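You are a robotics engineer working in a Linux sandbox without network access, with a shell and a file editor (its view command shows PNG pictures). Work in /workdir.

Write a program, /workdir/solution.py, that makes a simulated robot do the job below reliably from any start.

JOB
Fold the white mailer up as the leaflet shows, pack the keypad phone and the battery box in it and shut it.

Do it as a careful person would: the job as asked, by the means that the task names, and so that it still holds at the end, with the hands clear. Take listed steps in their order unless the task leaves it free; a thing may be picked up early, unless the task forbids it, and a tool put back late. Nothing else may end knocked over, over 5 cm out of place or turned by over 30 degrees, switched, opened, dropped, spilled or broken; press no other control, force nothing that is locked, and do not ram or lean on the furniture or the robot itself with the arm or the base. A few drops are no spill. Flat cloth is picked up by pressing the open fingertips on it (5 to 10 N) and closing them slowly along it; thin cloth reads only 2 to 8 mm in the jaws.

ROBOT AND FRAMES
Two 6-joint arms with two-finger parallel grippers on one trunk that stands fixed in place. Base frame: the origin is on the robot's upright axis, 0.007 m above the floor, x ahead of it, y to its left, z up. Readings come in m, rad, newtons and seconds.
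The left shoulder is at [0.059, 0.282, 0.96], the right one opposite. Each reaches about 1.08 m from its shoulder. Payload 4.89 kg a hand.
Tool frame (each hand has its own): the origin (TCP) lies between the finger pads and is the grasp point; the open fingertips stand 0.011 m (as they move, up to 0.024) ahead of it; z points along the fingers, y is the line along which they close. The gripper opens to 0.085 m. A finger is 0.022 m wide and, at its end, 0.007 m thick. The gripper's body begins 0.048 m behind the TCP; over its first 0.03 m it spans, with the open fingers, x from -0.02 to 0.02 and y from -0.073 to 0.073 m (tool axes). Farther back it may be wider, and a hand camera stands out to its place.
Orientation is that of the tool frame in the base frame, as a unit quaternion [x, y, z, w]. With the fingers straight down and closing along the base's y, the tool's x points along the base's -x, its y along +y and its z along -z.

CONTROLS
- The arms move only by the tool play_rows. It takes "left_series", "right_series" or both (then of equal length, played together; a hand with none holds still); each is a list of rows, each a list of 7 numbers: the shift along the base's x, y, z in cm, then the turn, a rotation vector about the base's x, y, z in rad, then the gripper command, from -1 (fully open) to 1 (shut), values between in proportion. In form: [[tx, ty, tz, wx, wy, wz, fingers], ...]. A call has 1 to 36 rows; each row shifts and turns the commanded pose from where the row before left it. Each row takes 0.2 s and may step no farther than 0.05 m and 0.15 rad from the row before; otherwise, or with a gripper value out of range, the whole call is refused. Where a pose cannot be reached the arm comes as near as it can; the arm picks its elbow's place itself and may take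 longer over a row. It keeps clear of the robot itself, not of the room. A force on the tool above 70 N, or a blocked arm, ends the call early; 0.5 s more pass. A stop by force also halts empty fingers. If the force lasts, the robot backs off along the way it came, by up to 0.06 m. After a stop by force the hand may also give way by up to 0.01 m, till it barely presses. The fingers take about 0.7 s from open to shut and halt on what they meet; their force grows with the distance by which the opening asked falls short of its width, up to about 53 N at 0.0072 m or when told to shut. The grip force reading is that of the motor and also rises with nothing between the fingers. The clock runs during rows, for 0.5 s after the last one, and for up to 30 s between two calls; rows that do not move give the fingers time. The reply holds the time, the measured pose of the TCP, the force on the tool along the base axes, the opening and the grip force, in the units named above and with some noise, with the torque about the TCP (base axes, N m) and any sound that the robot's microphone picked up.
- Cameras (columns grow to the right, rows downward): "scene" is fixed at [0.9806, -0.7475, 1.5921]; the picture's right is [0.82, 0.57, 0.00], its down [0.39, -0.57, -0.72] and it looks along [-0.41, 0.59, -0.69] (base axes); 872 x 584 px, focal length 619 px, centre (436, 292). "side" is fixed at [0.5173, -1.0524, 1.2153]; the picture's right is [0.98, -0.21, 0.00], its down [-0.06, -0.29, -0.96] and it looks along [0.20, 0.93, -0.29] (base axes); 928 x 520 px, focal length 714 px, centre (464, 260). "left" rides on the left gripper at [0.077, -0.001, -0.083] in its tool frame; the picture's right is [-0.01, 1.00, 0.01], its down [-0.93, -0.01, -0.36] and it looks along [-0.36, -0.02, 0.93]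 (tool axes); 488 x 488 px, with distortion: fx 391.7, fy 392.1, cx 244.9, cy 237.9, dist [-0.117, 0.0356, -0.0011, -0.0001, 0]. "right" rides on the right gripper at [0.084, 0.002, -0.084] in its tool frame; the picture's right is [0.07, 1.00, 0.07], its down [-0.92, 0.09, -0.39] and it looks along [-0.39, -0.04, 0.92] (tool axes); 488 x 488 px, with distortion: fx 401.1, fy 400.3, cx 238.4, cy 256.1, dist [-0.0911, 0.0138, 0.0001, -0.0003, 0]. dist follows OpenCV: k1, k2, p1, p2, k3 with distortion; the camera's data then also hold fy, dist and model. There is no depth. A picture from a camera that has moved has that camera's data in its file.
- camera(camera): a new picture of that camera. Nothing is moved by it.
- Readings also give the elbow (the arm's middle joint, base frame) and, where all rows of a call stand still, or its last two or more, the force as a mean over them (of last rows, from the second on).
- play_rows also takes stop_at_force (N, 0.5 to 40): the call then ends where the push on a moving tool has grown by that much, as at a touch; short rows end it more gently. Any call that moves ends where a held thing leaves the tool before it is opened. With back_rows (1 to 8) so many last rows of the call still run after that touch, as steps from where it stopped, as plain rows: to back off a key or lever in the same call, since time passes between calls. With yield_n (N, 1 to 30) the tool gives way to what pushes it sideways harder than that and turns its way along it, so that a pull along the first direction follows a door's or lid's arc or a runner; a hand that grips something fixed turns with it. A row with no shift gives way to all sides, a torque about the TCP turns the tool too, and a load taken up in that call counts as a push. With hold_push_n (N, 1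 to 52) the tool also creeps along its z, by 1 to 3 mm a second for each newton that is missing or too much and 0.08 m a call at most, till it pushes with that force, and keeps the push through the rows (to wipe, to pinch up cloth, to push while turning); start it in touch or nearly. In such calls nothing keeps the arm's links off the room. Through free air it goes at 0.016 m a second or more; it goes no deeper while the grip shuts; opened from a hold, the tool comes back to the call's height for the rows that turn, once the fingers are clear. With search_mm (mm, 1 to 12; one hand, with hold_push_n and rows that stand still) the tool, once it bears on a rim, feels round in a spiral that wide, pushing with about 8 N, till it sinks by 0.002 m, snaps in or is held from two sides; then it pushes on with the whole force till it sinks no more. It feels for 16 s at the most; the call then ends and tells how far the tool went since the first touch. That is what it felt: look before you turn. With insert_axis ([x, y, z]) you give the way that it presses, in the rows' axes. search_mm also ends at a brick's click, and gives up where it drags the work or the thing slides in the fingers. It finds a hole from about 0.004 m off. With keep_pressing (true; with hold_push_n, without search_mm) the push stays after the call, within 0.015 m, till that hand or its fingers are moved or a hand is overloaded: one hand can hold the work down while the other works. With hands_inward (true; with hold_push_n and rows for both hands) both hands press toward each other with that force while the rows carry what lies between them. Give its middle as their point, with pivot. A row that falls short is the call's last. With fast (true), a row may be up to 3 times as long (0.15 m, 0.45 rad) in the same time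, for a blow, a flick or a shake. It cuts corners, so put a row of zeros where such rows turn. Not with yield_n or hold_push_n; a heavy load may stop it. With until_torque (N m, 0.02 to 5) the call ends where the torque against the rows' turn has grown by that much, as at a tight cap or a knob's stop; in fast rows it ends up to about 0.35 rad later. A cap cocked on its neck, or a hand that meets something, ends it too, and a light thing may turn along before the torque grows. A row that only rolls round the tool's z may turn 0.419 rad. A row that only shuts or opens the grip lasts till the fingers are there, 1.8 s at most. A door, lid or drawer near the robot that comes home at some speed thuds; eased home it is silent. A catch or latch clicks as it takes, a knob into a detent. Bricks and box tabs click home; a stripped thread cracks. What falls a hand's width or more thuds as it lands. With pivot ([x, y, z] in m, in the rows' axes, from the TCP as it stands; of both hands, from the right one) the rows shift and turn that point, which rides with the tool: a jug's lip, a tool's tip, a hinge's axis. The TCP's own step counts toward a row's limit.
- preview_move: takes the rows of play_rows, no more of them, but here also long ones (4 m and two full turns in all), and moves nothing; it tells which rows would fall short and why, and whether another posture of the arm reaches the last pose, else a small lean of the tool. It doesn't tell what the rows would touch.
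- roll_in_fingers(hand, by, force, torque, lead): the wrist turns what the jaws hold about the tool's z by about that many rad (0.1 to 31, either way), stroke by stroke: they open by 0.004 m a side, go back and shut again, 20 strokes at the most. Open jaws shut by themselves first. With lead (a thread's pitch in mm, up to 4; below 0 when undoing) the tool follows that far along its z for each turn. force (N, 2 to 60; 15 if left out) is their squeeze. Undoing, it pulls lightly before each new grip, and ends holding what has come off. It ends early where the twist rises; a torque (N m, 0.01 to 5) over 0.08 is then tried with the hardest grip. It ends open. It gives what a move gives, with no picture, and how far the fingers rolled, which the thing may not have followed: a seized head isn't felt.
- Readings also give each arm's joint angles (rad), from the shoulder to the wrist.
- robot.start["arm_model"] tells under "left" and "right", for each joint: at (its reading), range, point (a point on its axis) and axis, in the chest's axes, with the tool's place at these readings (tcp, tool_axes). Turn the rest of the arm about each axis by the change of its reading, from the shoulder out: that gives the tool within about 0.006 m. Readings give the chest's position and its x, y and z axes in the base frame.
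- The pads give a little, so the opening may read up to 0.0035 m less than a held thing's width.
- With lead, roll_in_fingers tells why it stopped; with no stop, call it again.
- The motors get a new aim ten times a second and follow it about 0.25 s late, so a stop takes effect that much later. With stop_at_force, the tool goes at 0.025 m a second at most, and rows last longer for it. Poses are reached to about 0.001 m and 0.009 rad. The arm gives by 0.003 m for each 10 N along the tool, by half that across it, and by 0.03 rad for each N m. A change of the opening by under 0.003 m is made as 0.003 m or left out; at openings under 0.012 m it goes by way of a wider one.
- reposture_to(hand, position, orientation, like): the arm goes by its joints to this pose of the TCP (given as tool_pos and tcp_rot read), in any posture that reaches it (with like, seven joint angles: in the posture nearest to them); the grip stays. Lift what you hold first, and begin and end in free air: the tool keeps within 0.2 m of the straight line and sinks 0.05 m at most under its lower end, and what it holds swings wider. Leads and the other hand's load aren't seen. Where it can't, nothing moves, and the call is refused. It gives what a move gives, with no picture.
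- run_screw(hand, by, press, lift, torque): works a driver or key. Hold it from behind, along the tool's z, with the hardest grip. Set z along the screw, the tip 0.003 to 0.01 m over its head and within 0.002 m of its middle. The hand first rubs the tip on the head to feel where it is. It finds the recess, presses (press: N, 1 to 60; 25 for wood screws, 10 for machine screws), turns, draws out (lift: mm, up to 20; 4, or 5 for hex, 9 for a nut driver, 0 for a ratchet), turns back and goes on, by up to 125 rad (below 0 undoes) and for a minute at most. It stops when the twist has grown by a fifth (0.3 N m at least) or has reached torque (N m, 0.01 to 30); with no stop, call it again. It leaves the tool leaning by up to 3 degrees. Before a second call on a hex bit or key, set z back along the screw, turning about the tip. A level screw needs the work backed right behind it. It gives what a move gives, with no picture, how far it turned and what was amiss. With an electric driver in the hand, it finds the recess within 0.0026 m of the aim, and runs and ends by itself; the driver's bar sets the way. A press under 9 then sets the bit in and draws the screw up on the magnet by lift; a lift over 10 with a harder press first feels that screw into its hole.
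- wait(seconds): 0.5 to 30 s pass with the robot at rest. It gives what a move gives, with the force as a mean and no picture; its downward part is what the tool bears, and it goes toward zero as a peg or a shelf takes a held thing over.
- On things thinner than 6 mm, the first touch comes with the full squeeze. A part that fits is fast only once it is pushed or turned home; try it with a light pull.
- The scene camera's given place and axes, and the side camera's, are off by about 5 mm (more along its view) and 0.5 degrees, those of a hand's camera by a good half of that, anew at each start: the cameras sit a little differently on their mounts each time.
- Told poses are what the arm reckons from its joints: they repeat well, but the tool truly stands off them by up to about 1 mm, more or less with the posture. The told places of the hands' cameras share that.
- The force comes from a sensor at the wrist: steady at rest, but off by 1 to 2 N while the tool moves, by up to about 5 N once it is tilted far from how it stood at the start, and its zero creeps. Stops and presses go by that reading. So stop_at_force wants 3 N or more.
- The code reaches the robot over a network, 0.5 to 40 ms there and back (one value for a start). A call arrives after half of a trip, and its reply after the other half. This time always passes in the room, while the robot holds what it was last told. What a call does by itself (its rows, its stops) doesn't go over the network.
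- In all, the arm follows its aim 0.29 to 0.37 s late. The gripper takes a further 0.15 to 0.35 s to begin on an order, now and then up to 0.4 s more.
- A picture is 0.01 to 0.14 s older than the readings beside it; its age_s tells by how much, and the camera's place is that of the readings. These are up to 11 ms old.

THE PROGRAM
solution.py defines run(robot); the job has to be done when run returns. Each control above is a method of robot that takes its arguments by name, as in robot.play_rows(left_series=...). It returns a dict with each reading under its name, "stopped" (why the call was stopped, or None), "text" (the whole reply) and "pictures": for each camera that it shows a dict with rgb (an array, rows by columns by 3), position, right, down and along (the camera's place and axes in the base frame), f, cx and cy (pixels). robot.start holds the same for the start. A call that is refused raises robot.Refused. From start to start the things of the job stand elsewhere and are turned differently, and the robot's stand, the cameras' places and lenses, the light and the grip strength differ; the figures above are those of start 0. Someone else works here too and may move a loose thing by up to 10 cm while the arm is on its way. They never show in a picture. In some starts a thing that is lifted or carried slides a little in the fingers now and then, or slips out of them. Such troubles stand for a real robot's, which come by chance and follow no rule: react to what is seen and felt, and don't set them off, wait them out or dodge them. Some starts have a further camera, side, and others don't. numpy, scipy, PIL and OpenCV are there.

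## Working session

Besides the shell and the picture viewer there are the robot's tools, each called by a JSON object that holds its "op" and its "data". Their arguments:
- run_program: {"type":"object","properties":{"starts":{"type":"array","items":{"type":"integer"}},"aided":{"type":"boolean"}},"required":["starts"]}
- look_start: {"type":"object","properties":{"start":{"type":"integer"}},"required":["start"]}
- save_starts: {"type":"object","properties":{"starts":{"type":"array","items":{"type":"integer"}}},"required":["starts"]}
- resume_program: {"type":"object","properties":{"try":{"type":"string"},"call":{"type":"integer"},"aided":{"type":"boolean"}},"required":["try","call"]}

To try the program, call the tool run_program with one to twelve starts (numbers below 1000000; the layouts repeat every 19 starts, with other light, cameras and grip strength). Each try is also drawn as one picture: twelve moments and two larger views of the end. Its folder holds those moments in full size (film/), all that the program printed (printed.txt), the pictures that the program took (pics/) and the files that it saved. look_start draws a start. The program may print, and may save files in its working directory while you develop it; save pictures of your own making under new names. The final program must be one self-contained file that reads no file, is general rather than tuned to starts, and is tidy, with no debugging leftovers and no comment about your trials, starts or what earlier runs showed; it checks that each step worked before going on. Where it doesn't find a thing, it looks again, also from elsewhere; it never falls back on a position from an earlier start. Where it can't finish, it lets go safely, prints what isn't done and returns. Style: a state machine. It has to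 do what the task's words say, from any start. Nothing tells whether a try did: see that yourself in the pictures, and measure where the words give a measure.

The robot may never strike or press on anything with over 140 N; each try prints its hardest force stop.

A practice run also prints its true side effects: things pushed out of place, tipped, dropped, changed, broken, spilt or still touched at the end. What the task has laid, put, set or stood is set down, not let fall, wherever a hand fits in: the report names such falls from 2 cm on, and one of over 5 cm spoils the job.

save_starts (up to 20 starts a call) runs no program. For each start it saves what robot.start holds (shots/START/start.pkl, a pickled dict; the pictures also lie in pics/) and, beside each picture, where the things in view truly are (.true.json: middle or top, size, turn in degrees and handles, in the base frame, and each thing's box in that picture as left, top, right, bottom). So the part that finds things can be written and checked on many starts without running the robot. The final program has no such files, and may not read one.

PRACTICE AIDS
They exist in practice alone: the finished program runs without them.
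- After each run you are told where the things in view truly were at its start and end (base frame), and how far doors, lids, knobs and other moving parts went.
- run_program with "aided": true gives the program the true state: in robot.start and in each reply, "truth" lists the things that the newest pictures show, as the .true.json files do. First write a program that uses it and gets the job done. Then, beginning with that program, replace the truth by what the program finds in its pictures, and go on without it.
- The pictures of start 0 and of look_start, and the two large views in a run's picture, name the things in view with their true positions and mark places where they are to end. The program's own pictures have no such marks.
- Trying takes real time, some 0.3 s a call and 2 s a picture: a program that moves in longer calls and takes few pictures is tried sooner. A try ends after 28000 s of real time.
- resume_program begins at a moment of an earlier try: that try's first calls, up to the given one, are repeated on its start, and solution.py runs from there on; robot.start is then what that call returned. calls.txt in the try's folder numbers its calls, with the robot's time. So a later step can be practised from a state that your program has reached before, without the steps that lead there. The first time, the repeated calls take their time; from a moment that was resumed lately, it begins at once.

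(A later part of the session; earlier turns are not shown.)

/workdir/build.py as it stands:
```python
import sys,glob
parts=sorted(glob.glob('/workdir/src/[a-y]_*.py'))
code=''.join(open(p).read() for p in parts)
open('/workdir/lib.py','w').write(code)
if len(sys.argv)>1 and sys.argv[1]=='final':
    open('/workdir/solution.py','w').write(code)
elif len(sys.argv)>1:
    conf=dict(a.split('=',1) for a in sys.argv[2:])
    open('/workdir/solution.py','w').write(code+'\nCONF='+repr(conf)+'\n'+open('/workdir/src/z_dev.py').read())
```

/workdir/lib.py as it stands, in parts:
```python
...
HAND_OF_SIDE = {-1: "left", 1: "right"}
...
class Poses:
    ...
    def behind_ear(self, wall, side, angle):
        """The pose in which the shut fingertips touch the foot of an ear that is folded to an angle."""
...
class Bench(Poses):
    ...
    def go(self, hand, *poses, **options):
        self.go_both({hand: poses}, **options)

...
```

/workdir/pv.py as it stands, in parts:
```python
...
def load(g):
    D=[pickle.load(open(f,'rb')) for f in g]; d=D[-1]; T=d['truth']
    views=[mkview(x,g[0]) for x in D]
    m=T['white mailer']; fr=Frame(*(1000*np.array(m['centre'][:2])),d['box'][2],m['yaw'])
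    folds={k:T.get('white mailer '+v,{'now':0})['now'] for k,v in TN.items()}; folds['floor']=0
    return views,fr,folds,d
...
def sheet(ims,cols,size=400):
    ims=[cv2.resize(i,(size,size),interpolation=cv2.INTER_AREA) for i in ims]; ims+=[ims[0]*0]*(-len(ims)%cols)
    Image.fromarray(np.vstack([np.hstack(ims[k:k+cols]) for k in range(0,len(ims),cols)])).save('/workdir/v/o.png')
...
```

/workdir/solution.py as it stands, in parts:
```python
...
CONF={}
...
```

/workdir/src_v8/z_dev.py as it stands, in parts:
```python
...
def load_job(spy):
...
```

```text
truly, at the end (base frame, m): white mailer left wall top middle [0.656, 0.218, 0.808], turned to 93.4 degrees (shut 90.0, open 0.0); white mailer right wall top middle [0.615, 0.043, 0.808], turned to 87.6 degrees (shut 90.0, open 0.0); white mailer left outer wall middle [0.657, 0.222, 0.778], turned to 89.6 degrees (shut 90.0, open 0.0); white mailer left lid wing middle [0.655, 0.209, 0.784], turned to 94.1 degrees (shut 90.0, open 0.0); white mailer right outer wall middle [0.614, 0.039, 0.778], turned to 89.5 degrees (shut 90.0, open 0.0); white mailer right lid wing middle [0.618, 0.052, 0.784], turned to 93.8 degrees (shut 90.0, open 0.0); white mailer left inner wall middle [0.655, 0.215, 0.778], turned to 85.9 degrees (shut 90.0, open 0.0); white mailer right inner wall middle [0.616, 0.046, 0.779], turned to 91.7 degrees (shut 90.0, open 0.0); white mailer lid middle [0.636, 0.13, 0.805], turned to 91.4 degrees (shut 90.0, open 0.0); white mailer front wall middle [0.582, 0.143, 0.778], turned to 89.3 degrees (shut 90.0, open 0.0); white mailer tuck flap middle [0.585, 0.142, 0.777], turned to 88.1 degrees (shut 90.0, open 0.0); white mailer back wall middle [0.687, 0.118, 0.778], turned to 91.1 degrees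 (shut 90.0, open 0.0); leaflet middle [0.956, 0.425, 0.88], turned -38.0 degrees; light switch rocker middle [0.802, 0.69, 1.2], turned to 7.0 degrees (shut -7.0, open 7.0)
truly, parts that move: light switch rocker turns from -7 (shut) to 7 (open) degrees: 7 at the start, 7 to 7 on the way, 7 at the end; white mailer left lid wing turns from 90 (shut) to 0 (open) degrees: 0 at the start, 0 to 162.7 on the way, 94.1 at the end; white mailer left back ear turns from 90 (shut) to 0 (open) degrees: 0 at the start, -16.6 to 159.4 on the way, 89.5 at the end; white mailer right inner wall turns from 90 (shut) to 0 (open) degrees: 0 at the start, 0 to 112.1 on the way, 91.7 at the end; white mailer left inner wall turns from 90 (shut) to 0 (open) degrees: 0 at the start, 0 to 106.9 on the way, 85.9 at the end; white mailer left wall top turns from 90 (shut) to 0 (open) degrees: 0 at the start, 0 to 99.1 on the way, 93.4 at the end; white mailer right wall top turns from 90 (shut) to 0 (open) degrees: 0 at the start, 0 to 89 on the way, 87.6 at the end; white mailer tuck flap turns from 90 (shut) to 0 (open) degrees: -0 at the start, -0.8 to 121.4 on the way, 88.1 at the end

start 35: the program ran to its end; ended at 766 s after 365 calls; force stops 0; side effects: none; picture: runs/064_start35/film.png
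truly, at the start (base frame, m): white mailer middle [0.648, 0.277, 0.751], turned -80.0 degrees; keypad phone middle [0.948, 0.108, 0.758], turned -10.0 degrees; white mailer inside top [0.652, 0.278, 0.753], turned -80.0 degrees; battery box middle [0.376, 0.281, 0.759], turned 179.0 degrees; white mailer left inner wall middle [0.614, 0.462, 0.751], turned to 0.0 degrees (shut 90.0, open 0.0); white mailer left front ear middle [0.546, 0.374, 0.751], turned to -0.0 degrees (shut 90.0, open 0.0); white mailer left wall top middle [0.619, 0.431, 0.751], turned to 0.0 degrees (shut 90.0, open 0.0); white mailer left outer wall middle [0.625, 0.398, 0.751], turned to -0.0 degrees (shut 90.0, open 0.0); white mailer right inner wall middle [0.682, 0.092, 0.751], turned to 0.0 degrees (shut 90.0, open 0.0); white mailer right front ear middle [0.587, 0.151, 0.751], turned to -0.0 degrees (shut 90.0, open 0.0); white mailer left back ear middle [0.708, 0.404, 0.751], turned to 0.0 degrees (shut 90.0, open 0.0); white mailer right wall top middle [0.676, 0.124, 0.751], turned to 0.0 degrees (shut 90.0, open 0.0); white mailer front wall middle [0.566, 0.262, 0.751], turned to 0.0 degrees (shut 90.0, open 0.0); white mailer right outer wall middle [0.67, 0.156, 0.751], turned to -0.0 degrees (shut 90.0, open 0.0); light switch rocker middle [0.725, 0.786, 1.203], turned to 7.0 degrees (shut -7.0, open 7.0); white mailer back wall middle [0.73, 0.293, 0.751], turned to -0.0 degrees (shut 90.0, open 0.0)
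truly, at the end (base frame, m): white mailer middle [0.628, 0.217, 0.751], turned -109.0 degrees; white mailer left wall top middle [0.658, 0.302, 0.81], turned to 93.3 degrees (shut 90.0, open 0.0); white mailer right wall top middle [0.599, 0.131, 0.811], turned to 87.4 degrees (shut 90.0, open 0.0); white mailer left outer wall middle [0.659, 0.305, 0.781], turned to 89.6 degrees (shut 90.0, open 0.0); white mailer right outer wall middle [0.598, 0.128, 0.781], turned to 89.5 degrees (shut 90.0, open 0.0); white mailer left lid wing middle [0.655, 0.292, 0.787], turned to 94.7 degrees (shut 90.0, open 0.0); white mailer right lid wing middle [0.603, 0.14, 0.787], turned to 93.6 degrees (shut 90.0, open 0.0); white mailer right inner wall middle [0.6, 0.135, 0.782], turned to 91.9 degrees (shut 90.0, open 0.0); white mailer left inner wall middle [0.656, 0.298, 0.781], turned to 86.0 degrees (shut 90.0, open 0.0); leaflet middle [0.87, 0.531, 0.883], turned -32.0 degrees; white mailer lid middle [0.629, 0.216, 0.808], turned to 91.5 degrees (shut 90.0, open 0.0); white mailer front wall middle [0.577, 0.234, 0.781], turned to 89.3 degrees (shut 90.0, open 0.0); white mailer tuck flap middle [0.58, 0.233, 0.78], turned to 88.1 degrees (shut 90.0, open 0.0); white mailer back wall middle [0.679, 0.199, 0.781], turned to 91.1 degrees (shut 90.0, open 0.0); light switch rocker middle [0.725, 0.786, 1.203], turned to 7.0 degrees (shut -7.0, open 7.0)
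truly, parts that move: white mailer left inner wall turns from 90 (shut) to 0 (open) degrees: 0 at the start, 0 to 99.6 on the way, 86 at the end; white mailer left front ear turns from 90 (shut) to 0 (open) degrees: -0 at the start, -21 to 160.2 on the way, 89.5 at the end; white mailer left wall top turns from 90 (shut) to 0 (open) degrees: 0 at the start, 0 to 98.1 on the way, 93.3 at the end; white mailer left outer wall turns from 90 (shut) to 0 (open) degrees: -0 at the start, -0.1 to 90.5 on the way, 89.6 at the end; white mailer right inner wall turns from 90 (shut) to 0 (open) degrees: 0 at the start, 0 to 111.8 on the way, 91.9 at the end; white mailer right front ear turns from 90 (shut) to 0 (open) degrees: -0 at the start, -21 to 162.5 on the way, 89.5 at the end; white mailer left back ear turns from 90 (shut) to 0 (open) degrees: 0 at the start, -16.6 to 160.6 on the way, 89.5 at the end; white mailer right wall top turns from 90 (shut) to 0 (open) degrees: 0 at the start, 0 to 88.7 on the way, 87.4 at the end

start 20: the program ran to its end; ended at 813 s after 396 calls; force stops 0; side effects: none; picture: runs/064_start20/film.png
truly, at the start (base frame, m): white mailer middle [0.698, -0.191, 0.751], turned -1.0 degrees; keypad phone middle [0.451, 0.052, 0.758], turned -159.0 degrees; white mailer inside top [0.698, -0.187, 0.753], turned -1.0 degrees; battery box middle [0.806, -0.473, 0.758], turned 88.0 degrees; white mailer tuck flap middle [0.701, 0.053, 0.751], turned to -0.0 degrees (shut 90.0, open 0.0); white mailer left lid wing middle [0.596, -0.023, 0.751], turned to 0.0 degrees (shut 90.0, open 0.0); white mailer lid middle [0.7, -0.025, 0.751], turned to -0.0 degrees (shut 90.0, open 0.0); white mailer left back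 ear middle [0.585, -0.107, 0.751], turned to 0.0 degrees (shut 90.0, open 0.0); white mailer right lid wing middle [0.803, -0.026, 0.751], turned to 0.0 degrees (shut 90.0, open 0.0); white mailer back wall middle [0.699, -0.107, 0.751], turned to -0.0 degrees (shut 90.0, open 0.0); white mailer left front ear middle [0.583, -0.271, 0.751], turned to -0.0 degrees (shut 90.0, open 0.0); white mailer right back ear middle [0.812, -0.11, 0.751], turned to 0.0 degrees (shut 90.0, open 0.0); light switch rocker middle [0.91, 0.353, 1.202], turned to 7.0 degrees (shut -7.0, open 7.0); white mailer left outer wall middle [0.575, -0.189, 0.751], turned to -0.0 degrees (shut 90.0, open 0.0); white mailer left wall top middle [0.542, -0.189, 0.751], turned to 0.0 degrees (shut 90.0, open 0.0); leaflet middle [0.99, 0.063, 0.882], turned -54.0 degrees
truly, at the end (base frame, m): white mailer left wall top middle [0.637, -0.026, 0.81], turned to 90.9 degrees (shut 90.0, open 0.0); white mailer right wall top middle [0.655, -0.206, 0.81], turned to 89.4 degrees (shut 90.0, open 0.0); white mailer left outer wall middle [0.637, -0.023, 0.781], turned to 89.5 degrees (shut 90.0, open 0.0); white mailer left lid wing middle [0.639, -0.036, 0.786], turned to 93.2 degrees (shut 90.0, open 0.0); white mailer right outer wall middle [0.655, -0.209, 0.781], turned to 89.5 degrees (shut 90.0, open 0.0); white mailer right lid wing middle [0.655, -0.196, 0.786], turned to 93.4 degrees (shut 90.0, open 0.0); white mailer left inner wall middle [0.637, -0.03, 0.781], turned to 88.4 degrees (shut 90.0, open 0.0); white mailer right inner wall middle [0.655, -0.202, 0.781], turned to 89.9 degrees (shut 90.0, open 0.0); white mailer lid middle [0.646, -0.116, 0.808], turned to 91.5 degrees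 (shut 90.0, open 0.0); white mailer front wall middle [0.592, -0.122, 0.78], turned to 89.3 degrees (shut 90.0, open 0.0); white mailer tuck flap middle [0.595, -0.121, 0.779], turned to 88.1 degrees (shut 90.0, open 0.0); white mailer back wall middle [0.699, -0.111, 0.781], turned to 91.0 degrees (shut 90.0, open 0.0)
truly, parts that move: white mailer tuck flap turns from 90 (shut) to 0 (open) degrees: -0 at the start, -0.5 to 121.7 on the way, 88.1 at the end; white mailer left lid wing turns from 90 (shut) to 0 (open) degrees: 0 at the start, 0 to 161 on the way, 93.2 at the end; white mailer lid turns from 90 (shut) to 0 (open) degrees: -0 at the start, -43.5 to 91.5 on the way, 91.5 at the end; white mailer left back ear turns from 90 (shut) to 0 (open) degrees: 0 at the start, -18.8 to 161.1 on the way, 89.5 at the end; white mailer right lid wing turns from 90 (shut) to 0 (open) degrees: 0 at the start, 0 to 161.4 on the way, 93.4 at the end; white mailer back wall turns from 90 (shut) to 0 (open) degrees: -0 at the start, -0 to 144.6 on the way, 91 at the end; white mailer left front ear turns from 90 (shut) to 0 (open) degrees: -0 at the start, -23.6 to 161.4 on the way, 89.8 at the end; white mailer right back ear turns from 90 (shut) to 0 (open) degrees: 0 at the start, -18.8 to 160.4 on the way, 89.5 at the end

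start 27: the program ran to its end; ended at 865 s after 432 calls; force stops 0; side effects: none; picture: runs/064_start27/film.png
truly, at the start (base frame, m): white mailer middle [0.725, -0.241, 0.745], turned 65.0 degrees; keypad phone middle [0.555, 0.069, 0.752], turned -75.0 degrees; white mailer inside top [0.721, -0.239, 0.747], turned 65.0 degrees; battery box middle [0.935, -0.427, 0.753], turned 74.0 degrees; white mailer left inner wall middle [0.645, -0.412, 0.745], turned to 0.0 degrees (shut 90.0, open 0.0); white mailer right lid wing middle [0.618, -0.077, 0.745], turned to 0.0 degrees (shut 90.0, open 0.0); white mailer left wall top middle [0.659, -0.383, 0.745], turned to -0.0 degrees (shut 90.0, open 0.0); white mailer left outer wall middle [0.673, -0.353, 0.745], turned to -0.0 degrees (shut 90.0, open 0.0); white mailer tuck flap middle [0.504, -0.138, 0.745], turned to -0.0 degrees (shut 90.0, open 0.0); white mailer left front ear middle [0.751, -0.379, 0.745], turned to -0.0 degrees (shut 90.0, open 0.0); white mailer left back ear middle [0.602, -0.31, 0.745], turned to 0.0 degrees (shut 90.0, open 0.0); white mailer right back ear middle [0.698, -0.103, 0.745], turned to 0.0 degrees (shut 90.0, open 0.0); white mailer lid middle [0.575, -0.171, 0.745], turned to -0.0 degrees (shut 90.0, open 0.0); white mailer left lid wing middle [0.531, -0.265, 0.745], turned to 0.0 degrees (shut 90.0, open 0.0); white mailer right inner wall middle [0.804, -0.071, 0.745], turned to 0.0 degrees (shut 90.0, open 0.0); white mailer right wall top middle [0.79, -0.1, 0.745], turned to 0.0 degrees (shut 90.0, open 0.0)
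truly, at the end (base frame, m): white mailer right wall top middle [0.573, -0.13, 0.804], turned to 91.8 degrees (shut 90.0, open 0.0); white mailer left wall top middle [0.606, 0.048, 0.804], turned to 91.8 degrees (shut 90.0, open 0.0); white mailer right outer wall middle [0.573, -0.133, 0.775], turned to 89.5 degrees (shut 90.0, open 0.0); white mailer left outer wall middle [0.607, 0.051, 0.775], turned to 89.5 degrees (shut 90.0, open 0.0); white mailer right lid wing middle [0.576, -0.12, 0.78], turned to 93.7 degrees (shut 90.0, open 0.0); white mailer left lid wing middle [0.605, 0.038, 0.78], turned to 94.1 degrees (shut 90.0, open 0.0); white mailer right inner wall middle [0.574, -0.126, 0.775], turned to 87.5 degrees (shut 90.0, open 0.0); white mailer left inner wall middle [0.605, 0.044, 0.775], turned to 87.5 degrees (shut 90.0, open 0.0); white mailer lid middle [0.59, -0.041, 0.802], turned to 91.5 degrees (shut 90.0, open 0.0); white mailer front wall middle [0.536, -0.031, 0.775], turned to 89.3 degrees (shut 90.0, open 0.0); white mailer tuck flap middle [0.539, -0.032, 0.774], turned to 88.1 degrees (shut 90.0, open 0.0); white mailer back wall middle [0.642, -0.051, 0.775], turned to 91.0 degrees (shut 90.0, open 0.0); light switch rocker middle [0.917, 0.347, 1.197], turned to 7.0 degrees (shut -7.0, open 7.0); leaflet middle [0.938, 0.076, 0.876], turned -49.0 degrees
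truly, parts that move: white mailer left inner wall turns from 90 (shut) to 0 (open) degrees: 0 at the start, 0 to 107.7 on the way, 87.5 at the end; white mailer right lid wing turns from 90 (shut) to 0 (open) degrees: 0 at the start, 0 to 162 on the way, 93.7 at the end; white mailer left wall top turns from 90 (shut) to 0 (open) degrees: -0 at the start, -0 to 98.2 on the way, 91.8 at the end; white mailer left outer wall turns from 90 (shut) to 0 (open) degrees: -0 at the start, -0.1 to 90.4 on the way, 89.5 at the end; white mailer tuck flap turns from 90 (shut) to 0 (open) degrees: -0 at the start, -0.8 to 124.3 on the way, 88.1 at the end; white mailer left front ear turns from 90 (shut) to 0 (open) degrees: -0 at the start, -21.7 to 162.4 on the way, 89.5 at the end; white mailer left back ear turns from 90 (shut) to 0 (open) degrees: 0 at the start, -17.3 to 158.7 on the way, 89.5 at the end; white mailer right back ear turns from 90 (shut) to 0 (open) degrees: 0 at the start, -17.3 to 159.6 on the way, 89.5 at the end
```

```bash
cd /workdir; for d in runs/064_*; do echo "#### $d"; grep -v '^#\|^  items\|^==\|^begin\|^> obs\|^> LEAF\|^> plan' $d/log.txt | cut -c1-130 | tr '\n' ';'; echo; done
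```

```text
#### runs/064_start19
> off batte 1 true 2 tilt 0 lean 0;check: fold_ears did not take;> off phone 1 true 1 tilt 0 lean 6;> off phone 1 true 2 tilt 0 lean 6;> off batte 1 true 4 tilt 0 lean 0;> off batte 1 true 1 tilt 0 lean 0;check: tuck_flap did not take;The mailer is folded, packed and shut.;real 1106 21:12:49;
#### runs/064_start20
> off phone -6 true 1 tilt 0 lean 0;> off phone -5 true 1 tilt 0 lean -0;> off batte 1 true 3 tilt 0 lean 0;> off batte 2 true 3 tilt 0 lean 0;The mailer is folded, packed and shut.;real 1046 21:11:47;
#### runs/064_start22
> off batte 1 true 2 tilt 0 lean 0;check: fold_ears did not take;> off phone -1 true 2 tilt 0 lean 0;> off phone -0 true 2 tilt 0 lean 0;> off batte 1 true 3 tilt 0 lean 0;> off batte 3 true 5 tilt 0 lean -0;The mailer is folded, packed and shut.;real 1271 21:15:28;
#### runs/064_start24
> off phone -2 true 1 tilt 0 lean 0;> off phone -2 true 0 tilt 0 lean 0;> off phone -2 true -0 tilt 0 lean -0;> off batte 1 true 3 tilt 0 lean 0;> off batte 2 true 2 tilt 0 lean -0;The mailer is folded, packed and shut.;real 1187 21:13:39;
#### runs/064_start25
lift_front: a hand did not get through: stopped in row 3 (right hand): the force on the tool passed its limit at 70 N (the reading;check: fold_ears did not take;> off phone -0 true 2 tilt 0 lean 0;> off phone -0 true 2 tilt 0 lean 0;> off batte 1 true 4 tilt 0 lean 0;> off batte 2 true 5 tilt 0 lean 0;The mailer is folded, packed and shut.;real 1203 21:14:09;
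#### runs/064_start26
> off phone -2 true 2 tilt 0 lean 0;> off phone -0 true 2 tilt 0 lean 0;> off phone -0 true 1 tilt 0 lean 0;> off batte -47 true -82 tilt 0 lean 31;pack: the battery box has been moved;> off batte -45 true 2 tilt 0 lean 43;pack: the battery box has been moved;> off batte -44 true 2 tilt 0 lean 43;pack: the battery box has been moved;> off batte -44 true 2 tilt 0 lean 43;pack: the battery box has been moved;> off batte -44 true 2 tilt 0 lean 43;pack: the battery box has been moved;> off batte -44 true 2 tilt 0 lean 43;pack: the battery box has been moved;> off batte -44 true 2 tilt 0 lean 43;pack: the battery box has been moved;Not done: pack, fold wing, fold wing, fold flap, tuck flap, press lid;real 977 21:10:09;
#### runs/064_start27
> off phone -2 true 2 tilt 0 lean 0;> off phone -1 true 2 tilt 0 lean 0;> off phone -3 true 1 tilt 0 lean 0;pack: a hand did not get through: stopped in row 6 (right hand): the force on the tool changed by as much as was asked; the comman;> off batte 1 true 3 tilt 0 lean 9;> off batte 3 true 4 tilt 0 lean 9;The mailer is folded, packed and shut.;real 1073 21:11:45;
#### runs/064_start29
> off phone -1 true 0 tilt 0 lean 21;> off phone -1 true 1 tilt 0 lean 21;> off batte 0 true 2 tilt 0 lean 0;> off batte 0 true 1 tilt 0 lean 0;The mailer is folded, packed and shut.;real 1114 21:12:38;
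#### runs/064_start31
> off batte 0 true 1 tilt 0 lean 0;> off phone -0 true 3 tilt 0 lean 0;> off phone 1 true 4 tilt 0 lean 0;> off batte 0 true 2 tilt 0 lean 0;> off batte 1 true 3 tilt 0 lean 0;The mailer is folded, packed and shut.;real 1024 21:11:36;
#### runs/064_start32
> off phone 1 true 0 tilt 0 lean 0;> off phone -0 true -0 tilt 0 lean 0;> off batte 1 true 2 tilt 0 lean 0;> off batte 2 true 3 tilt 0 lean 0;The mailer is folded, packed and shut.;real 965 21:10:27;
#### runs/064_start35
> off phone -8 true -2 tilt 0 lean 0;> off phone -8 true -3 tilt 8 lean -0;> off batte 0 true 3 tilt 0 lean 0;> off batte 1 true 3 tilt 0 lean 0;The mailer is folded, packed and shut.;real 997 21:10:29;
#### runs/064_start36
> off phone 0 true 4 tilt 0 lean 0;> off phone -6 true -1 tilt 0 lean 0;> off phone -3 true -1 tilt 0 lean 0;> off batte 1 true 2 tilt 0 lean 0;> off batte 1 true 3 tilt 0 lean -0;The mailer is folded, packed and shut.;real 1128 21:12:55;
```

```bash
cd /workdir && for s in 19 22 25 27; do echo "## $s"; grep -B2 -A12 'did not\|: a hand' runs/064_start$s/log.txt | grep -v 'step_aside\|withdraw' | cut -c1-170 | awk '/did not/{c=0} {c++} c<7' | head -24; done
```

```text
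## 19
> obs sup 0.95 3.9s err [-0.5  1. ] -0.1 F=78/79 B=77/76 rfe=80/80 rbe=80/79
== check 196
check: fold_ears did not take
== recover 196
> obs sup 0.95 3.5s err [-0.7  0.9] -0.1 rfe=80/80 rbe=80/79 L=0/1
== fold_ears 202
#203 t424 bear_down L(-39,-6,41) e(-1,0,0) F(0,2,0)
#204 t427 bear_down L(-39,-7,7) e(-1,-1,15) F(2,-9,36)
check: tuck_flap did not take
== recover 430
> obs sup 0.96 2.2s err [-0.2  0.5] 0.0 L=45/44 L=45/44 phone battery box
== tuck_flap 436
#437 t845 bear_down L(-110,-15,95) e(0,0,0) F(0,1,0) box(0,0,2 -0/0)
#438 t848 bear_down L(-99,-15,60) e(-1,0,13) F(0,-6,31)
## 22
> obs sup 0.93 3.7s err [-1.2 -0.4] 0.1 F=78/78 B=76/76 lfe=80/81 lbe=93/93
== check 260
check: fold_ears did not take
== recover 260
> obs sup 0.94 3.4s err [-1.  -0.2] 0.1 lfe=80/81 lbe=92/93 L=0/1
== fold_ears 266
#267 t548 bear_down R(37,-6,42) e(-1,0,1) F(1,1,-1)
#268 t551 bear_down R(38,-5,7) e(0,1,15) F(-5,-10,40)
## 25
#62 t125 lift_front L(-26,-118,0) e(0,-6,1) F(1,-17,7) rF(-1,-1,48)
#63 t126 lift_front L(-27,-116,0) e(0,0,0) F(1,0,0) rF(0,1,5) box(0,3,1 -0/0) stopped in row 3 (right hand): the force on the tool passed its limit at 70 N (the readings 
lift_front: a hand did not get through: stopped in row 3 (right hand): the force on the tool passed its limit at 70 N (the readings are from after the stop); the commande
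== recover 63
#65 t130 let_go R(0,21,19) e(-1,-1,-1) F(-1,0,1) box(-1,2,1 -0/0)
> obs sup 1.00 2.5s err [0.6 0.4] -0.4 F=-0/0 floor=-0 F=-0/0 B=0/-0
== lift_front 72
> obs sup 1.00 1.2s err [0.6 0.4] -0.4
check: fold_ears did not take
== recover 170
> obs sup 0.97 3.9s err [0.6 1.2] 0.1 lfe=77/79 lbe=77/76 L=0/1
== fold_ears 176
#177 t435 bear_down R(38,-6,42) e(0,0,1) F(-1,0,1) box(-1,-1,1 -0/0)
#178 t437 bear_down R(38,-5,6) e(0,1,14) F(2,-7,36) box(-1,0,1 -0/0)
## 27
#293 t620 pick R(319,412,32) e(0,0,0) F(0,0,0) w77
#294 t622 pick R(319,413,19) e(0,1,0) F(1,0,2) w77 touch
pack: a hand did not get through: stopped in row 6 (right hand): the force on the tool changed by as much as was asked; the commanded pose now lies on the row's line, as 
== recover 294
> obs sup 0.96 2.3s err [ 0.4 -0.4] -0.2 L=-19/-19 phone
== pack 302
#303 t639 look_at R(320,372,243) e(1,-1,0) F(0,0,0) w85 box(0,0,1 0/0)
  items batte [1003. -383.] 84x52 err [2. 1.] 0
```

```bash
cd /workdir && ls runs/064_start26 | grep '^v2[6-9]\|^v3[0-2]' | tr '\n' ' '; grep -n 'off batte' -B9 runs/064_start26/log.txt | head -32 | cut -c1-150; grep -A26 '== tuck_flap' runs/064_start19/log.txt | head -24 | cut -c1-150;  grep -B12 'did not get' runs/064_start27/log.txt | cut -c1-120
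```

```text
v276_left.pk v277_right.pk v278_scene.pk v279_side.pk v281_left.pk v284_left.pk v287_left.pk v303_right.pk v304_scene.pk v305_side.pk v307_left.pk v313_left.pk v314_right.pk v315_scene.pk v316_side.pk v318_right.pk v321_right.pk v324_right.pk v329_left.pk 289-== check 316
290-== pack 316
291-#317 t663 look_at R(379,272,232) e(0,0,-1) F(0,-1,0) w85 box(0,0,1 -0/0)
292-  items batte [1023. -338.] 89x59 err [-2.  3.] 0
293-#319 t665 step_aside L(-200,-41,270) e(0,-1,0) F(1,-1,-1)
294-#320 t669 pick R(394,351,90) e(0,0,0) F(0,0,0) w85
295-  items batte [1022. -334.] 93x59 err [-6.  1.] 0
296-#322 t671 pick R(389,351,33) e(0,1,1) F(0,-1,-1) w81
297-#323 t673 pick R(390,351,11) e(0,0,1) F(-1,-1,0) w81
298:> off batte -47 true -82 tilt 0 lean 31
--
305-> obs sup 0.94 2.2s err [0.2 0.4] 0.1 L=-20/-19 phone
306-== pack 332
307-#333 t690 look_at R(374,275,234) e(0,0,0) F(-1,0,-1) w85
308-  items batte [1079. -262.] 89x59 err [-2.  3.] -0
309-#335 t692 step_aside L(-200,-40,270) e(0,0,0) F(1,0,0)
310-#336 t696 pick R(328,417,91) e(0,0,1) F(0,-2,0) w85
311-  items
312-#338 t698 pick R(328,417,32) e(0,-1,0) F(0,-1,-1) w81
313-#339 t699 pick R(328,417,25) e(0,-1,1) F(0,-2,-1) w81 near109
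314:> off batte -45 true 2 tilt 0 lean 43
--
321-> obs sup 0.95 2.1s err [0.1 0.5] 0.1 L=-19/-19 phone
322-== pack 348
323-#349 t716 look_at R(314,313,223) e(0,-1,0) F(0,-1,0) w85 box(0,-1,1 -0/0)
324-  items batte [1078. -262.] 88x59 err [-2.  3.] -0
325-#351 t718 step_aside L(-200,-40,270) e(0,0,0) F(1,-1,0)
326-#352 t723 pick R(328,417,90) e(0,0,0) F(0,-2,0) w85
327-  items
328-#354 t725 pick R(328,417,32) e(0,-1,0) F(-1,-1,0) w81
329-#355 t726 pick R(328,417,25) e(0,-1,0) F(-1,-1,-1) w81 near109
330:> off batte -44 true 2 tilt 0 lean 43
== tuck_flap 411
#412 t806 tuck_flap lF(0,1,32) R(-1,84,191) e(-1,0,0) F(0,0,0) box(0,0,2 -0/0)
#413 t809 tuck_flap lF(1,1,31) R(0,5,176) e(0,1,1) F(-1,0,1) B=91 L=8 T=63
#414 t812 tuck_flap lF(0,1,31) R(0,36,172) e(0,0,1) F(-1,-1,2) w64 L=5 T=70
#415 t814 tuck_flap lF(0,1,32) R(0,13,160) e(0,0,1) F(-2,0,2) w57 L=15 T=75
#416 t816 tuck_flap lF(0,1,32) R(0,-6,143) e(0,0,1) F(-1,0,1) w53 L=26 T=82
#417 t817 tuck_flap lF(0,1,32) R(0,-15,126) e(0,0,1) F(0,0,3) w46 L=33 T=94
#418 t819 tuck_flap lF(0,1,31) R(0,-15,114) e(0,0,3) F(2,-2,4) w41 L=39 T=107
#419 t820 tuck_flap lF(0,1,31) R(0,-12,105) e(0,0,3) F(1,-3,5) w37 L=44 T=122
#420 t822 tuck_flap lF(0,2,31) R(0,-17,91) e(0,-1,3) F(1,-3,4) w41 L=53 T=121
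#421 t823 tuck_flap lF(0,1,31) R(0,-20,78) e(0,-1,3) F(1,-2,5) w46 L=63 T=118
#422 t824 tuck_flap lF(0,1,32) R(0,-38,73) e(0,1,1) F(1,2,1) w70 L=67 T=80
#423 t826 tuck_flap lF(0,1,32) R(0,-44,68) e(0,1,4) F(0,0,6) w71 L=84 T=59
#424 t827 tuck_flap lF(0,1,31) R(0,-45,135) e(0,0,0) F(0,0,0) w70 L=44
#425 t829 let_go L(-98,-14,72) e(0,0,0) F(0,1,-1)
#426 t833 step_aside L(-200,-39,270) e(0,1,0) F(0,1,-1) R(201,-39,270) e(1,1,0) F(0,-1,-2)
> obs sup 0.95 2.9s err [-0.2  0.5] -0.0 L=45/44 T=57/59 phone battery box
== check 430
check: tuck_flap did not take
== recover 430
#431 t838 step_aside R(200,-40,270) e(0,0,0) F(0,-1,-3) box(0,0,2 0/0)
#432 t839 step_aside L(-201,-40,270) e(-1,0,0) F(0,1,-1)
> obs sup 0.96 2.2s err [-0.2  0.5] 0.0 L=45/44 L=45/44 phone battery box
== tuck_flap 436
#282 t603 set_down L(-2,-2,89) e(0,0,-1) F(0,0,0) w53 [52.9>53.2/0.0]
#283 t607 step_aside L(-200,-40,269) e(0,0,-1) F(0,0,-1)
> obs sup 0.96 2.1s err [ 0.3 -0.6] -0.2 L=-19/-19 phone
== check 287
== pack 287
#288 t614 look_at R(322,375,240) e(0,0,0) F(0,0,0) w85 box(0,1,1 0/0)
  items batte [ 937. -427.] 84x53 err [2. 0.] 0
#290 t615 step_aside L(-200,-40,270) e(0,0,0) F(-1,0,-1)
#291 t618 pick R(319,411,90) e(0,0,0) F(0,1,0) w85
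  items batte [ 938. -428.] 85x55 err [ 3. -0.] 0
#293 t620 pick R(319,412,32) e(0,0,0) F(0,0,0) w77
#294 t622 pick R(319,413,19) e(0,1,0) F(1,0,2) w77 touch
pack: a hand did not get through: stopped in row 6 (right hand): the force on the tool changed by as much as was asked; 
```

```bash
cd /workdir && for d in runs/064_*; do echo -n "${d:9} "; grep 'tuck_flap [lrLR]' $d/log.txt | sed -n '7,12p;20,25p' | grep -o 'e([-0-9,]*) \| [FLT]=[0-9]*' | tr -d '\n' | sed 's/e(/ | (/g'; echo; done; python3 - <<'EOF'
from pv import *
ims=[]
for n in (318,321,324,334,337,340):
    d=pickle.load(open(f'runs/064_start26/v{n}_right.pk','rb')); ims.append(np.uint8(d['picture']['rgb']))
sheet(ims,3,400)
EOF
```

```text
start19  | (0,0,3)  L=39 T=107 | (0,0,3)  L=44 T=122 | (0,-1,3)  L=53 T=121 | (0,-1,3)  L=63 T=118 | (0,1,1)  L=67 T=80 | (0,1,4)  L=84 T=59 | (0,-2,1)  L=56 T=95 | (0,-3,1)  L=64 T=115 | (0,-3,2)  L=72 | (0,-3,1)  L=81 T=111 | (0,0,1)  L=79 T=98 | (0,0,1)  L=89 T=91
start20  | (0,0,0)  L=40 T=108 | (2,2,15)  T=107 | (1,-1,1)  L=40 | (0,-2,1)  L=46 T=120 | (0,-2,2)  L=55 T=122 | (0,-2,1)  L=66 T=117
start22  | (0,-1,2)  L=40 T=106 | (0,0,0)  L=45 T=118 | (1,4,13)  T=118 | (0,-1,1)  L=46 T=119 | (0,0,2)  L=55 T=122 | (-1,-1,1)  L=66 T=116
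start24  | (0,-1,3)  L=41 T=103 | (0,-1,2)  L=48 T=117 | (0,-1,3)  L=56 T=119 | (0,-1,3)  L=66 T=116 | (-1,1,1)  F=89 L=67 T=104 | (0,0,2)  L=87 T=93
start25  | (0,0,0)  L=40 T=105 | (-1,3,14)  T=104 | (0,-1,0)  L=42 T=105 | (0,0,0)  L=47 T=117 | (-2,3,13)  | (0,-1,1)  L=47 T=118
start26 
start27  | (0,0,0)  L=39 T=106 | (1,3,15)  T=105 | (0,-1,1)  L=40 T=106 | (0,0,0)  L=46 T=122 | (0,0,2)  L=55 T=124 | (0,-1,1)  L=64 T=119
start29  | (0,-1,3)  L=40 T=104 | (0,0,0)  L=45 T=119 | (-1,2,13)  | (0,-1,2)  | (0,0,2)  L=53 T=121 | (-1,-1,3)  L=64 T=116
start31  | (0,-1,2)  L=40 T=105 | (0,0,0)  L=45 T=119 | (2,4,13)  T=119 | (0,-1,1)  L=46 T=121 | (0,0,1)  L=55 T=123 | (0,-1,1)  L=66 T=118
start32  | (0,0,0)  L=40 T=104 | (1,3,15)  T=103 | (0,-1,0)  L=42 T=105 | (0,0,0)  L=47 T=119 | (1,4,15)  | (0,-1,1)  L=48 T=120
start35  | (0,0,0)  L=41 T=103 | (-1,3,13)  T=101 | (0,-1,1)  L=41 T=104 | (0,0,0)  L=45 T=121 | (0,-2,2)  L=55 T=120 | (0,-1,4)  L=64 T=116
start36  | (0,0,0)  L=40 T=107 | (0,3,14)  T=104 | (0,-1,1)  L=41 T=105 | (0,-1,2)  L=46 T=122 | (0,0,3)  L=54 T=121 | (0,-1,2)  L=64 T=117
```

View /workdir/v/o.png

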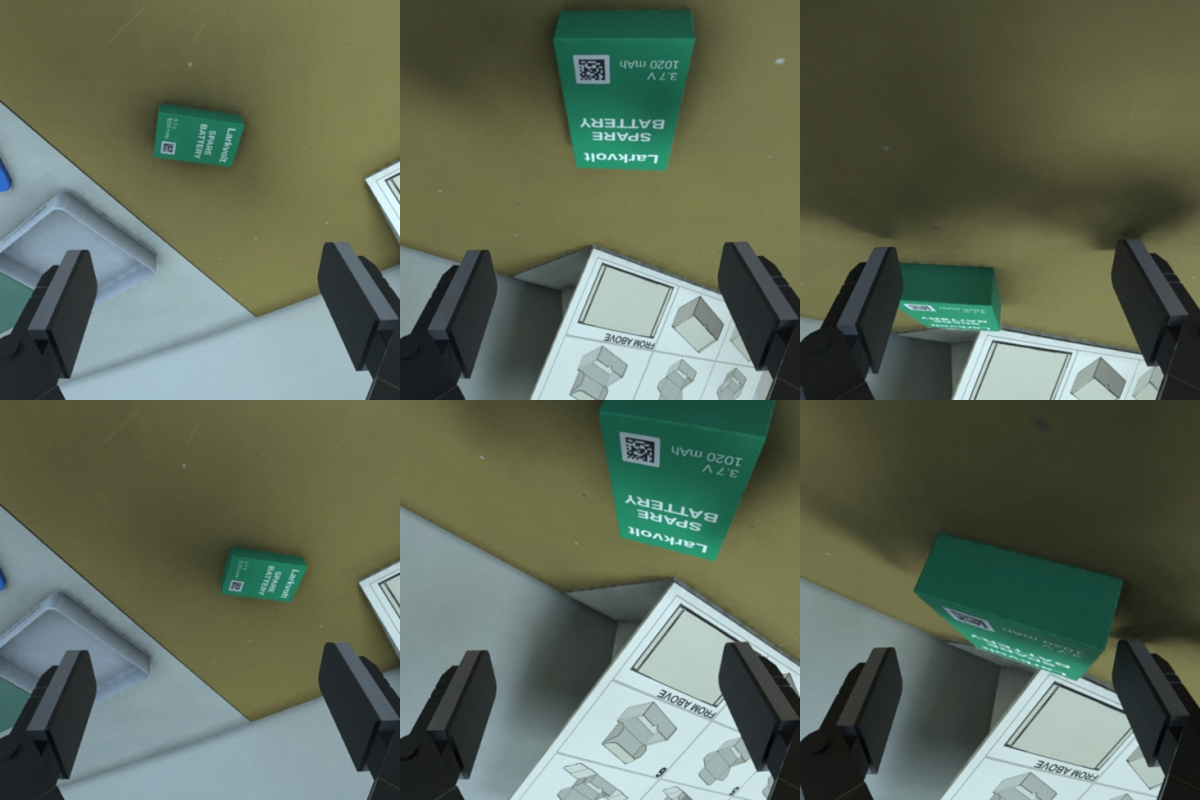

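```bash
cd /workdir && for s in 19 22 25; do echo "## $s"; grep -B21 'fold_ears did not' runs/064_start$s/log.txt | grep 'bear_down\|fold_ears [lrLR]\|wait' | cut -c1-150; done; grep -B9 'lift_front: a hand' runs/064_start25/log.txt | cut -c1-130; echo; grep -h -A14 '== fold_ears' runs/064_start3[12]/log.txt | grep 'bear_down\|fold_ears [lrLR]' | sed -n '3,5p;8,9p' | cut -c1-150
```

```text
## 19
#178 t371 bear_down L(-38,-6,42) e(0,0,0) F(0,1,0) box(1,0,2 -0/0)
#179 t373 bear_down L(-38,-7,7) e(0,-1,15) F(1,-9,37)
#180 t374 bear_down L(-38,-7,7) e(0,2,13) F(1,-2,31)
#181 t377 fold_ears lF(1,-2,32) R(167,78,13) e(0,0,0) F(-1,-1,-2)
#182 t381 fold_ears lF(2,-2,31) R(58,32,10) e(-1,0,0) F(0,0,-1) B=79 rbe=161
#183 t385 wait lF(2,-1,31)
#184 t387 fold_ears lF(1,-2,32) R(120,28,10) e(-1,1,1) F(-1,-2,-2) rbe=93
#185 t389 fold_ears lF(1,-1,31) R(180,28,40) e(-1,1,0) F(-1,-1,-3)
#186 t392 fold_ears lF(1,-2,32) R(160,-76,12) e(-1,1,0) F(0,0,0)
#187 t395 fold_ears lF(-11,-1,30) R(58,-31,9) e(-1,1,1) F(0,1,-1) box(-8,-3,2 -5/0) F=79 B=78 L=1 rfe=139
#188 t400 wait lF(-11,0,31) box(-7,-3,2 -5/0)
#189 t402 fold_ears lF(-11,0,30) R(118,-28,10) e(-1,1,1) F(0,-1,-2) B=76 rfe=80 rbe=79
#190 t403 fold_ears lF(-10,0,30) R(178,-28,39) e(-1,1,0) F(-1,-1,-2)
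## 22
#242 t497 bear_down R(38,-5,41) e(0,1,0) F(-1,1,-1) box(0,0,2 -0/0)
#243 t500 bear_down R(38,-5,6) e(0,1,14) F(-3,-10,39)
#244 t500 bear_down R(38,-5,6) e(1,4,12) F(-3,0,30)
#245 t503 fold_ears L(-167,78,13) e(0,0,0) F(0,-2,1) rF(-2,0,30)
#246 t507 fold_ears L(-59,32,10) e(0,0,0) F(-2,-1,0) rF(-2,0,30) B=77 lbe=160
#247 t512 wait rF(-2,0,30) B=76
#248 t514 fold_ears L(-121,27,11) e(0,0,1) F(0,-1,0) rF(-2,0,30) lbe=93
#249 t515 fold_ears L(-181,27,40) e(0,0,0) F(0,-1,0) rF(-2,0,30)
#250 t517 fold_ears L(-161,-76,13) e(0,1,1) F(-1,0,0) rF(-3,0,30)
#251 t521 fold_ears L(-60,-31,9) e(-1,1,0) F(-1,1,0) rF(10,-2,28) box(9,-2,2 5/0) F=78 L=1 lfe=140
#252 t525 wait rF(11,-2,28)
#253 t527 fold_ears L(-120,-29,9) e(0,0,0) F(0,0,0) rF(10,-2,28) lfe=81
#254 t529 fold_ears L(-179,-29,39) e(0,1,0) F(0,0,0) rF(11,-2,28)
## 25
#152 t374 bear_down R(39,-5,40) e(1,1,-1) F(-1,0,0) box(-1,-1,1 0/0)
#153 t376 bear_down R(39,-5,6) e(1,1,14) F(3,-8,40)
#154 t377 bear_down R(39,-5,6) e(0,3,12) F(-1,0,31)
#155 t382 fold_ears L(-166,77,12) e(1,-1,0) F(1,-1,0) rF(-1,-1,32)
#156 t386 fold_ears L(-57,31,9) e(2,-1,0) F(0,-1,0) rF(-1,-1,33) lbe=161
#157 t390 wait rF(-1,0,32)
#158 t392 fold_ears L(-119,27,10) e(1,0,1) F(1,0,0) rF(0,0,32) lbe=93
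#159 t394 fold_ears L(-179,28,40) e(1,1,0) F(1,-1,0) rF(-1,0,32)
#160 t398 fold_ears L(-160,-77,12) e(1,0,0) F(1,0,0) rF(-1,0,31)
#161 t401 fold_ears L(-58,-32,9) e(1,-1,1) F(0,0,0) rF(11,-3,34) box(7,-5,1 6/0) F=78 L=1 lfe=138
#162 t406 wait rF(11,-2,34)
#163 t408 fold_ears L(-117,-30,9) e(2,-1,1) F(2,0,0) rF(10,-2,33) box(6,-4,1 5/0) B=77 lfe=79 lbe=76
#164 t410 fold_ears L(-177,-30,38) e(2,0,0) F(1,-1,0) rF(9,-2,33)
#52 t109 step_aside L(-179,-70,200) e(1,0,0) F(1,-1,0) R(181,-69,200) e(1,1,0) F(-1,1,2) box(0,-1,1 0/0)
> obs sup 0.99 1.2s err [0.2 0.6] -0.5
#57 t114 lift_front L(-26,-123,10) e(0,1,0) F(1,0,0) box(0,-1,1 1/0)
#58 t116 feel_top L(-25,-123,0) e(1,1,0) F(1,0,1) touch
#59 t119 bear_down R(0,20,43) e(0,0,0) F(-2,1,2)
#60 t122 bear_down R(0,21,7) e(0,1,20) F(3,-8,50)
#61 t123 bear_down R(0,21,7) e(-1,3,20) F(-1,-2,49)
#62 t125 lift_front L(-26,-118,0) e(0,-6,1) F(1,-17,7) rF(-1,-1,48)
#63 t126 lift_front L(-27,-116,0) e(0,0,0) F(1,0,0) rF(0,1,5) box(0,3,1 -0/0) stopped in row 3 (right hand): the force on the tool
lift_front: a hand did not get through: stopped in row 3 (right hand): the force on the tool passed its limit at 70 N (the reading

#161 t353 bear_down R(38,-5,7) e(0,4,14) F(0,-1,33)
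#162 t356 fold_ears L(-167,78,13) e(0,0,1) F(-2,0,0) rF(0,-1,33) near105
#163 t361 fold_ears L(-59,32,9) e(0,0,0) F(-2,-1,0) rF(0,0,33) B=79 lbe=161
#167 t371 fold_ears L(-162,-76,12) e(-1,0,0) F(0,0,0) rF(0,0,33)
#168 t375 fold_ears L(-60,-30,8) e(-1,1,0) F(-2,0,0) rF(-1,0,33) F=80 lfe=159
```

```bash
cd /workdir && ls runs/064_start25 | grep '^s1[45]' ; cat > exp.py <<'EOF'
def experiment(spy):
    job=load_job(spy); rig=job.rig; side=job.side; hand=HAND_OF_SIDE[side]
    way=[job.behind_ear("front",side,a) for a in range(-15,166,15)]
    k=int(CONF['k'])
    job.go(hand,*way[:k],speed=70)
    for p in way[k:]: job.go(hand,p,speed=70)
EOF
python3 build.py dev exp=exp.py load=064_start25:151 n=160 k=13
```

```text
s151_check.pkl
s151_fold_ears.pkl
```

{"op": "resume_program", "data": {"try": "064_start25", "call": 160, "aided": true}}

```text
start 25: the program ran to its end; ended at 401 s after 1 calls; force stops 1, the hardest at 70 N; side effects: mailer is still touched; mailer left front ear is still touched; picture: runs/065_start25/film.png
truly, at the start (base frame, m): white mailer middle [0.551, 0.033, 0.735], turned -110.0 degrees; keypad phone middle [0.63, 0.306, 0.741], turned 33.0 degrees; white mailer inside top [0.555, 0.032, 0.736], turned -110.0 degrees; battery box middle [0.631, -0.318, 0.743], turned -145.0 degrees; white mailer left inner wall middle [0.614, 0.211, 0.735], turned to 0.0 degrees (shut 90.0, open 0.0); white mailer left wall top middle [0.603, 0.18, 0.735], turned to 0.0 degrees (shut 90.0, open 0.0); white mailer left outer wall middle [0.592, 0.149, 0.735], turned to -0.0 degrees (shut 90.0, open 0.0); white mailer left front ear middle [0.512, 0.168, 0.735], turned to -0.0 degrees (shut 90.0, open 0.0); white mailer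 right lid wing middle [0.673, -0.12, 0.735], turned to 0.0 degrees (shut 90.0, open 0.0); white mailer left back ear middle [0.666, 0.113, 0.735], turned to 0.0 degrees (shut 90.0, open 0.0); white mailer right back ear middle [0.59, -0.101, 0.735], turned to 0.0 degrees (shut 90.0, open 0.0); white mailer front wall middle [0.473, 0.061, 0.735], turned to 0.0 degrees (shut 90.0, open 0.0); white mailer tuck flap middle [0.781, -0.048, 0.735], turned to -0.0 degrees (shut 90.0, open 0.0); white mailer left lid wing middle [0.742, 0.076, 0.735], turned to 0.0 degrees (shut 90.0, open 0.0); white mailer lid middle [0.707, -0.022, 0.735], turned to -0.0 degrees (shut 90.0, open 0.0); white mailer back wall middle [0.63, 0.005, 0.735], turned to -0.0 degrees (shut 90.0, open 0.0)
truly, at the end (base frame, m): white mailer middle [0.532, -0.011, 0.735], turned -99.0 degrees; keypad phone middle [0.63, 0.306, 0.741], turned 33.0 degrees; white mailer inside top [0.536, -0.012, 0.736], turned -99.0 degrees; battery box middle [0.631, -0.318, 0.743], turned -145.0 degrees; white mailer left front ear middle [0.497, 0.066, 0.765], turned to 144.5 degrees (shut 90.0, open 0.0); white mailer right front ear middle [0.482, -0.093, 0.767], turned to 92.7 degrees (shut 90.0, open 0.0); white mailer left back ear middle [0.582, 0.071, 0.767], turned to 93.3 degrees (shut 90.0, open 0.0); white mailer right back ear middle [0.554, -0.105, 0.767], turned to 91.8 degrees (shut 90.0, open 0.0); white mailer left outer wall middle [0.551, 0.11, 0.735], turned to 0.0 degrees (shut 90.0, open 0.0); white mailer front wall middle [0.473, -0.002, 0.764], turned to 78.5 degrees (shut 90.0, open 0.0); white mailer back wall middle [0.591, -0.02, 0.764], turned to 77.6 degrees (shut 90.0, open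 0.0); white mailer right outer wall middle [0.513, -0.133, 0.735], turned to 0.1 degrees (shut 90.0, open 0.0); white mailer left wall top middle [0.556, 0.143, 0.735], turned to -0.0 degrees (shut 90.0, open 0.0); white mailer right wall top middle [0.507, -0.165, 0.735], turned to 1.0 degrees (shut 90.0, open 0.0); white mailer left inner wall middle [0.561, 0.175, 0.735], turned to -0.0 degrees (shut 90.0, open 0.0); white mailer lid middle [0.608, -0.023, 0.844], turned to 0.7 degrees (shut 90.0, open 0.0)
truly, parts that move: white mailer left inner wall turns from 90 (shut) to 0 (open) degrees: 0 at the start, 0 to 0 on the way, -0 at the end; white mailer left wall top turns from 90 (shut) to 0 (open) degrees: 0 at the start, 0 to 0 on the way, -0 at the end; white mailer left outer wall turns from 90 (shut) to 0 (open) degrees: -0 at the start, -0 to 2 on the way, 0 at the end; white mailer left front ear turns from 90 (shut) to 0 (open) degrees: -0 at the start, -24.8 to 144.5 on the way, 144.5 at the end; white mailer right lid wing turns from 90 (shut) to 0 (open) degrees: 0 at the start, 0 to 0.2 on the way, 0.2 at the end; white mailer left back ear turns from 90 (shut) to 0 (open) degrees: 0 at the start, -16.5 to 161.3 on the way, 93.3 at the end; white mailer right back ear turns from 90 (shut) to 0 (open) degrees: 0 at the start, -16.5 to 159.9 on the way, 91.8 at the end; white mailer front wall turns from 90 (shut) to 0 (open) degrees: 0 at the start, 0 to 145.3 on the way, 78.5 at the end
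```

```bash
cd /workdir && cat $(ls -d runs/*|tail -1)/log.txt | cut -c1-170; python3 build.py dev exp=exp.py load=064_start25:151 n=160 k=6
```

```text
begin 21:25:41
#161 t401 experiment L(-58,-32,9) e(0,0,0) F(0,0,0) rF(9,-1,33) box(5,-4,1 4/0) F=78 B=78 L=1 lfe=144 rfe=93 lbe=93 rbe=92 rt=1
real 6 21:25:48
```

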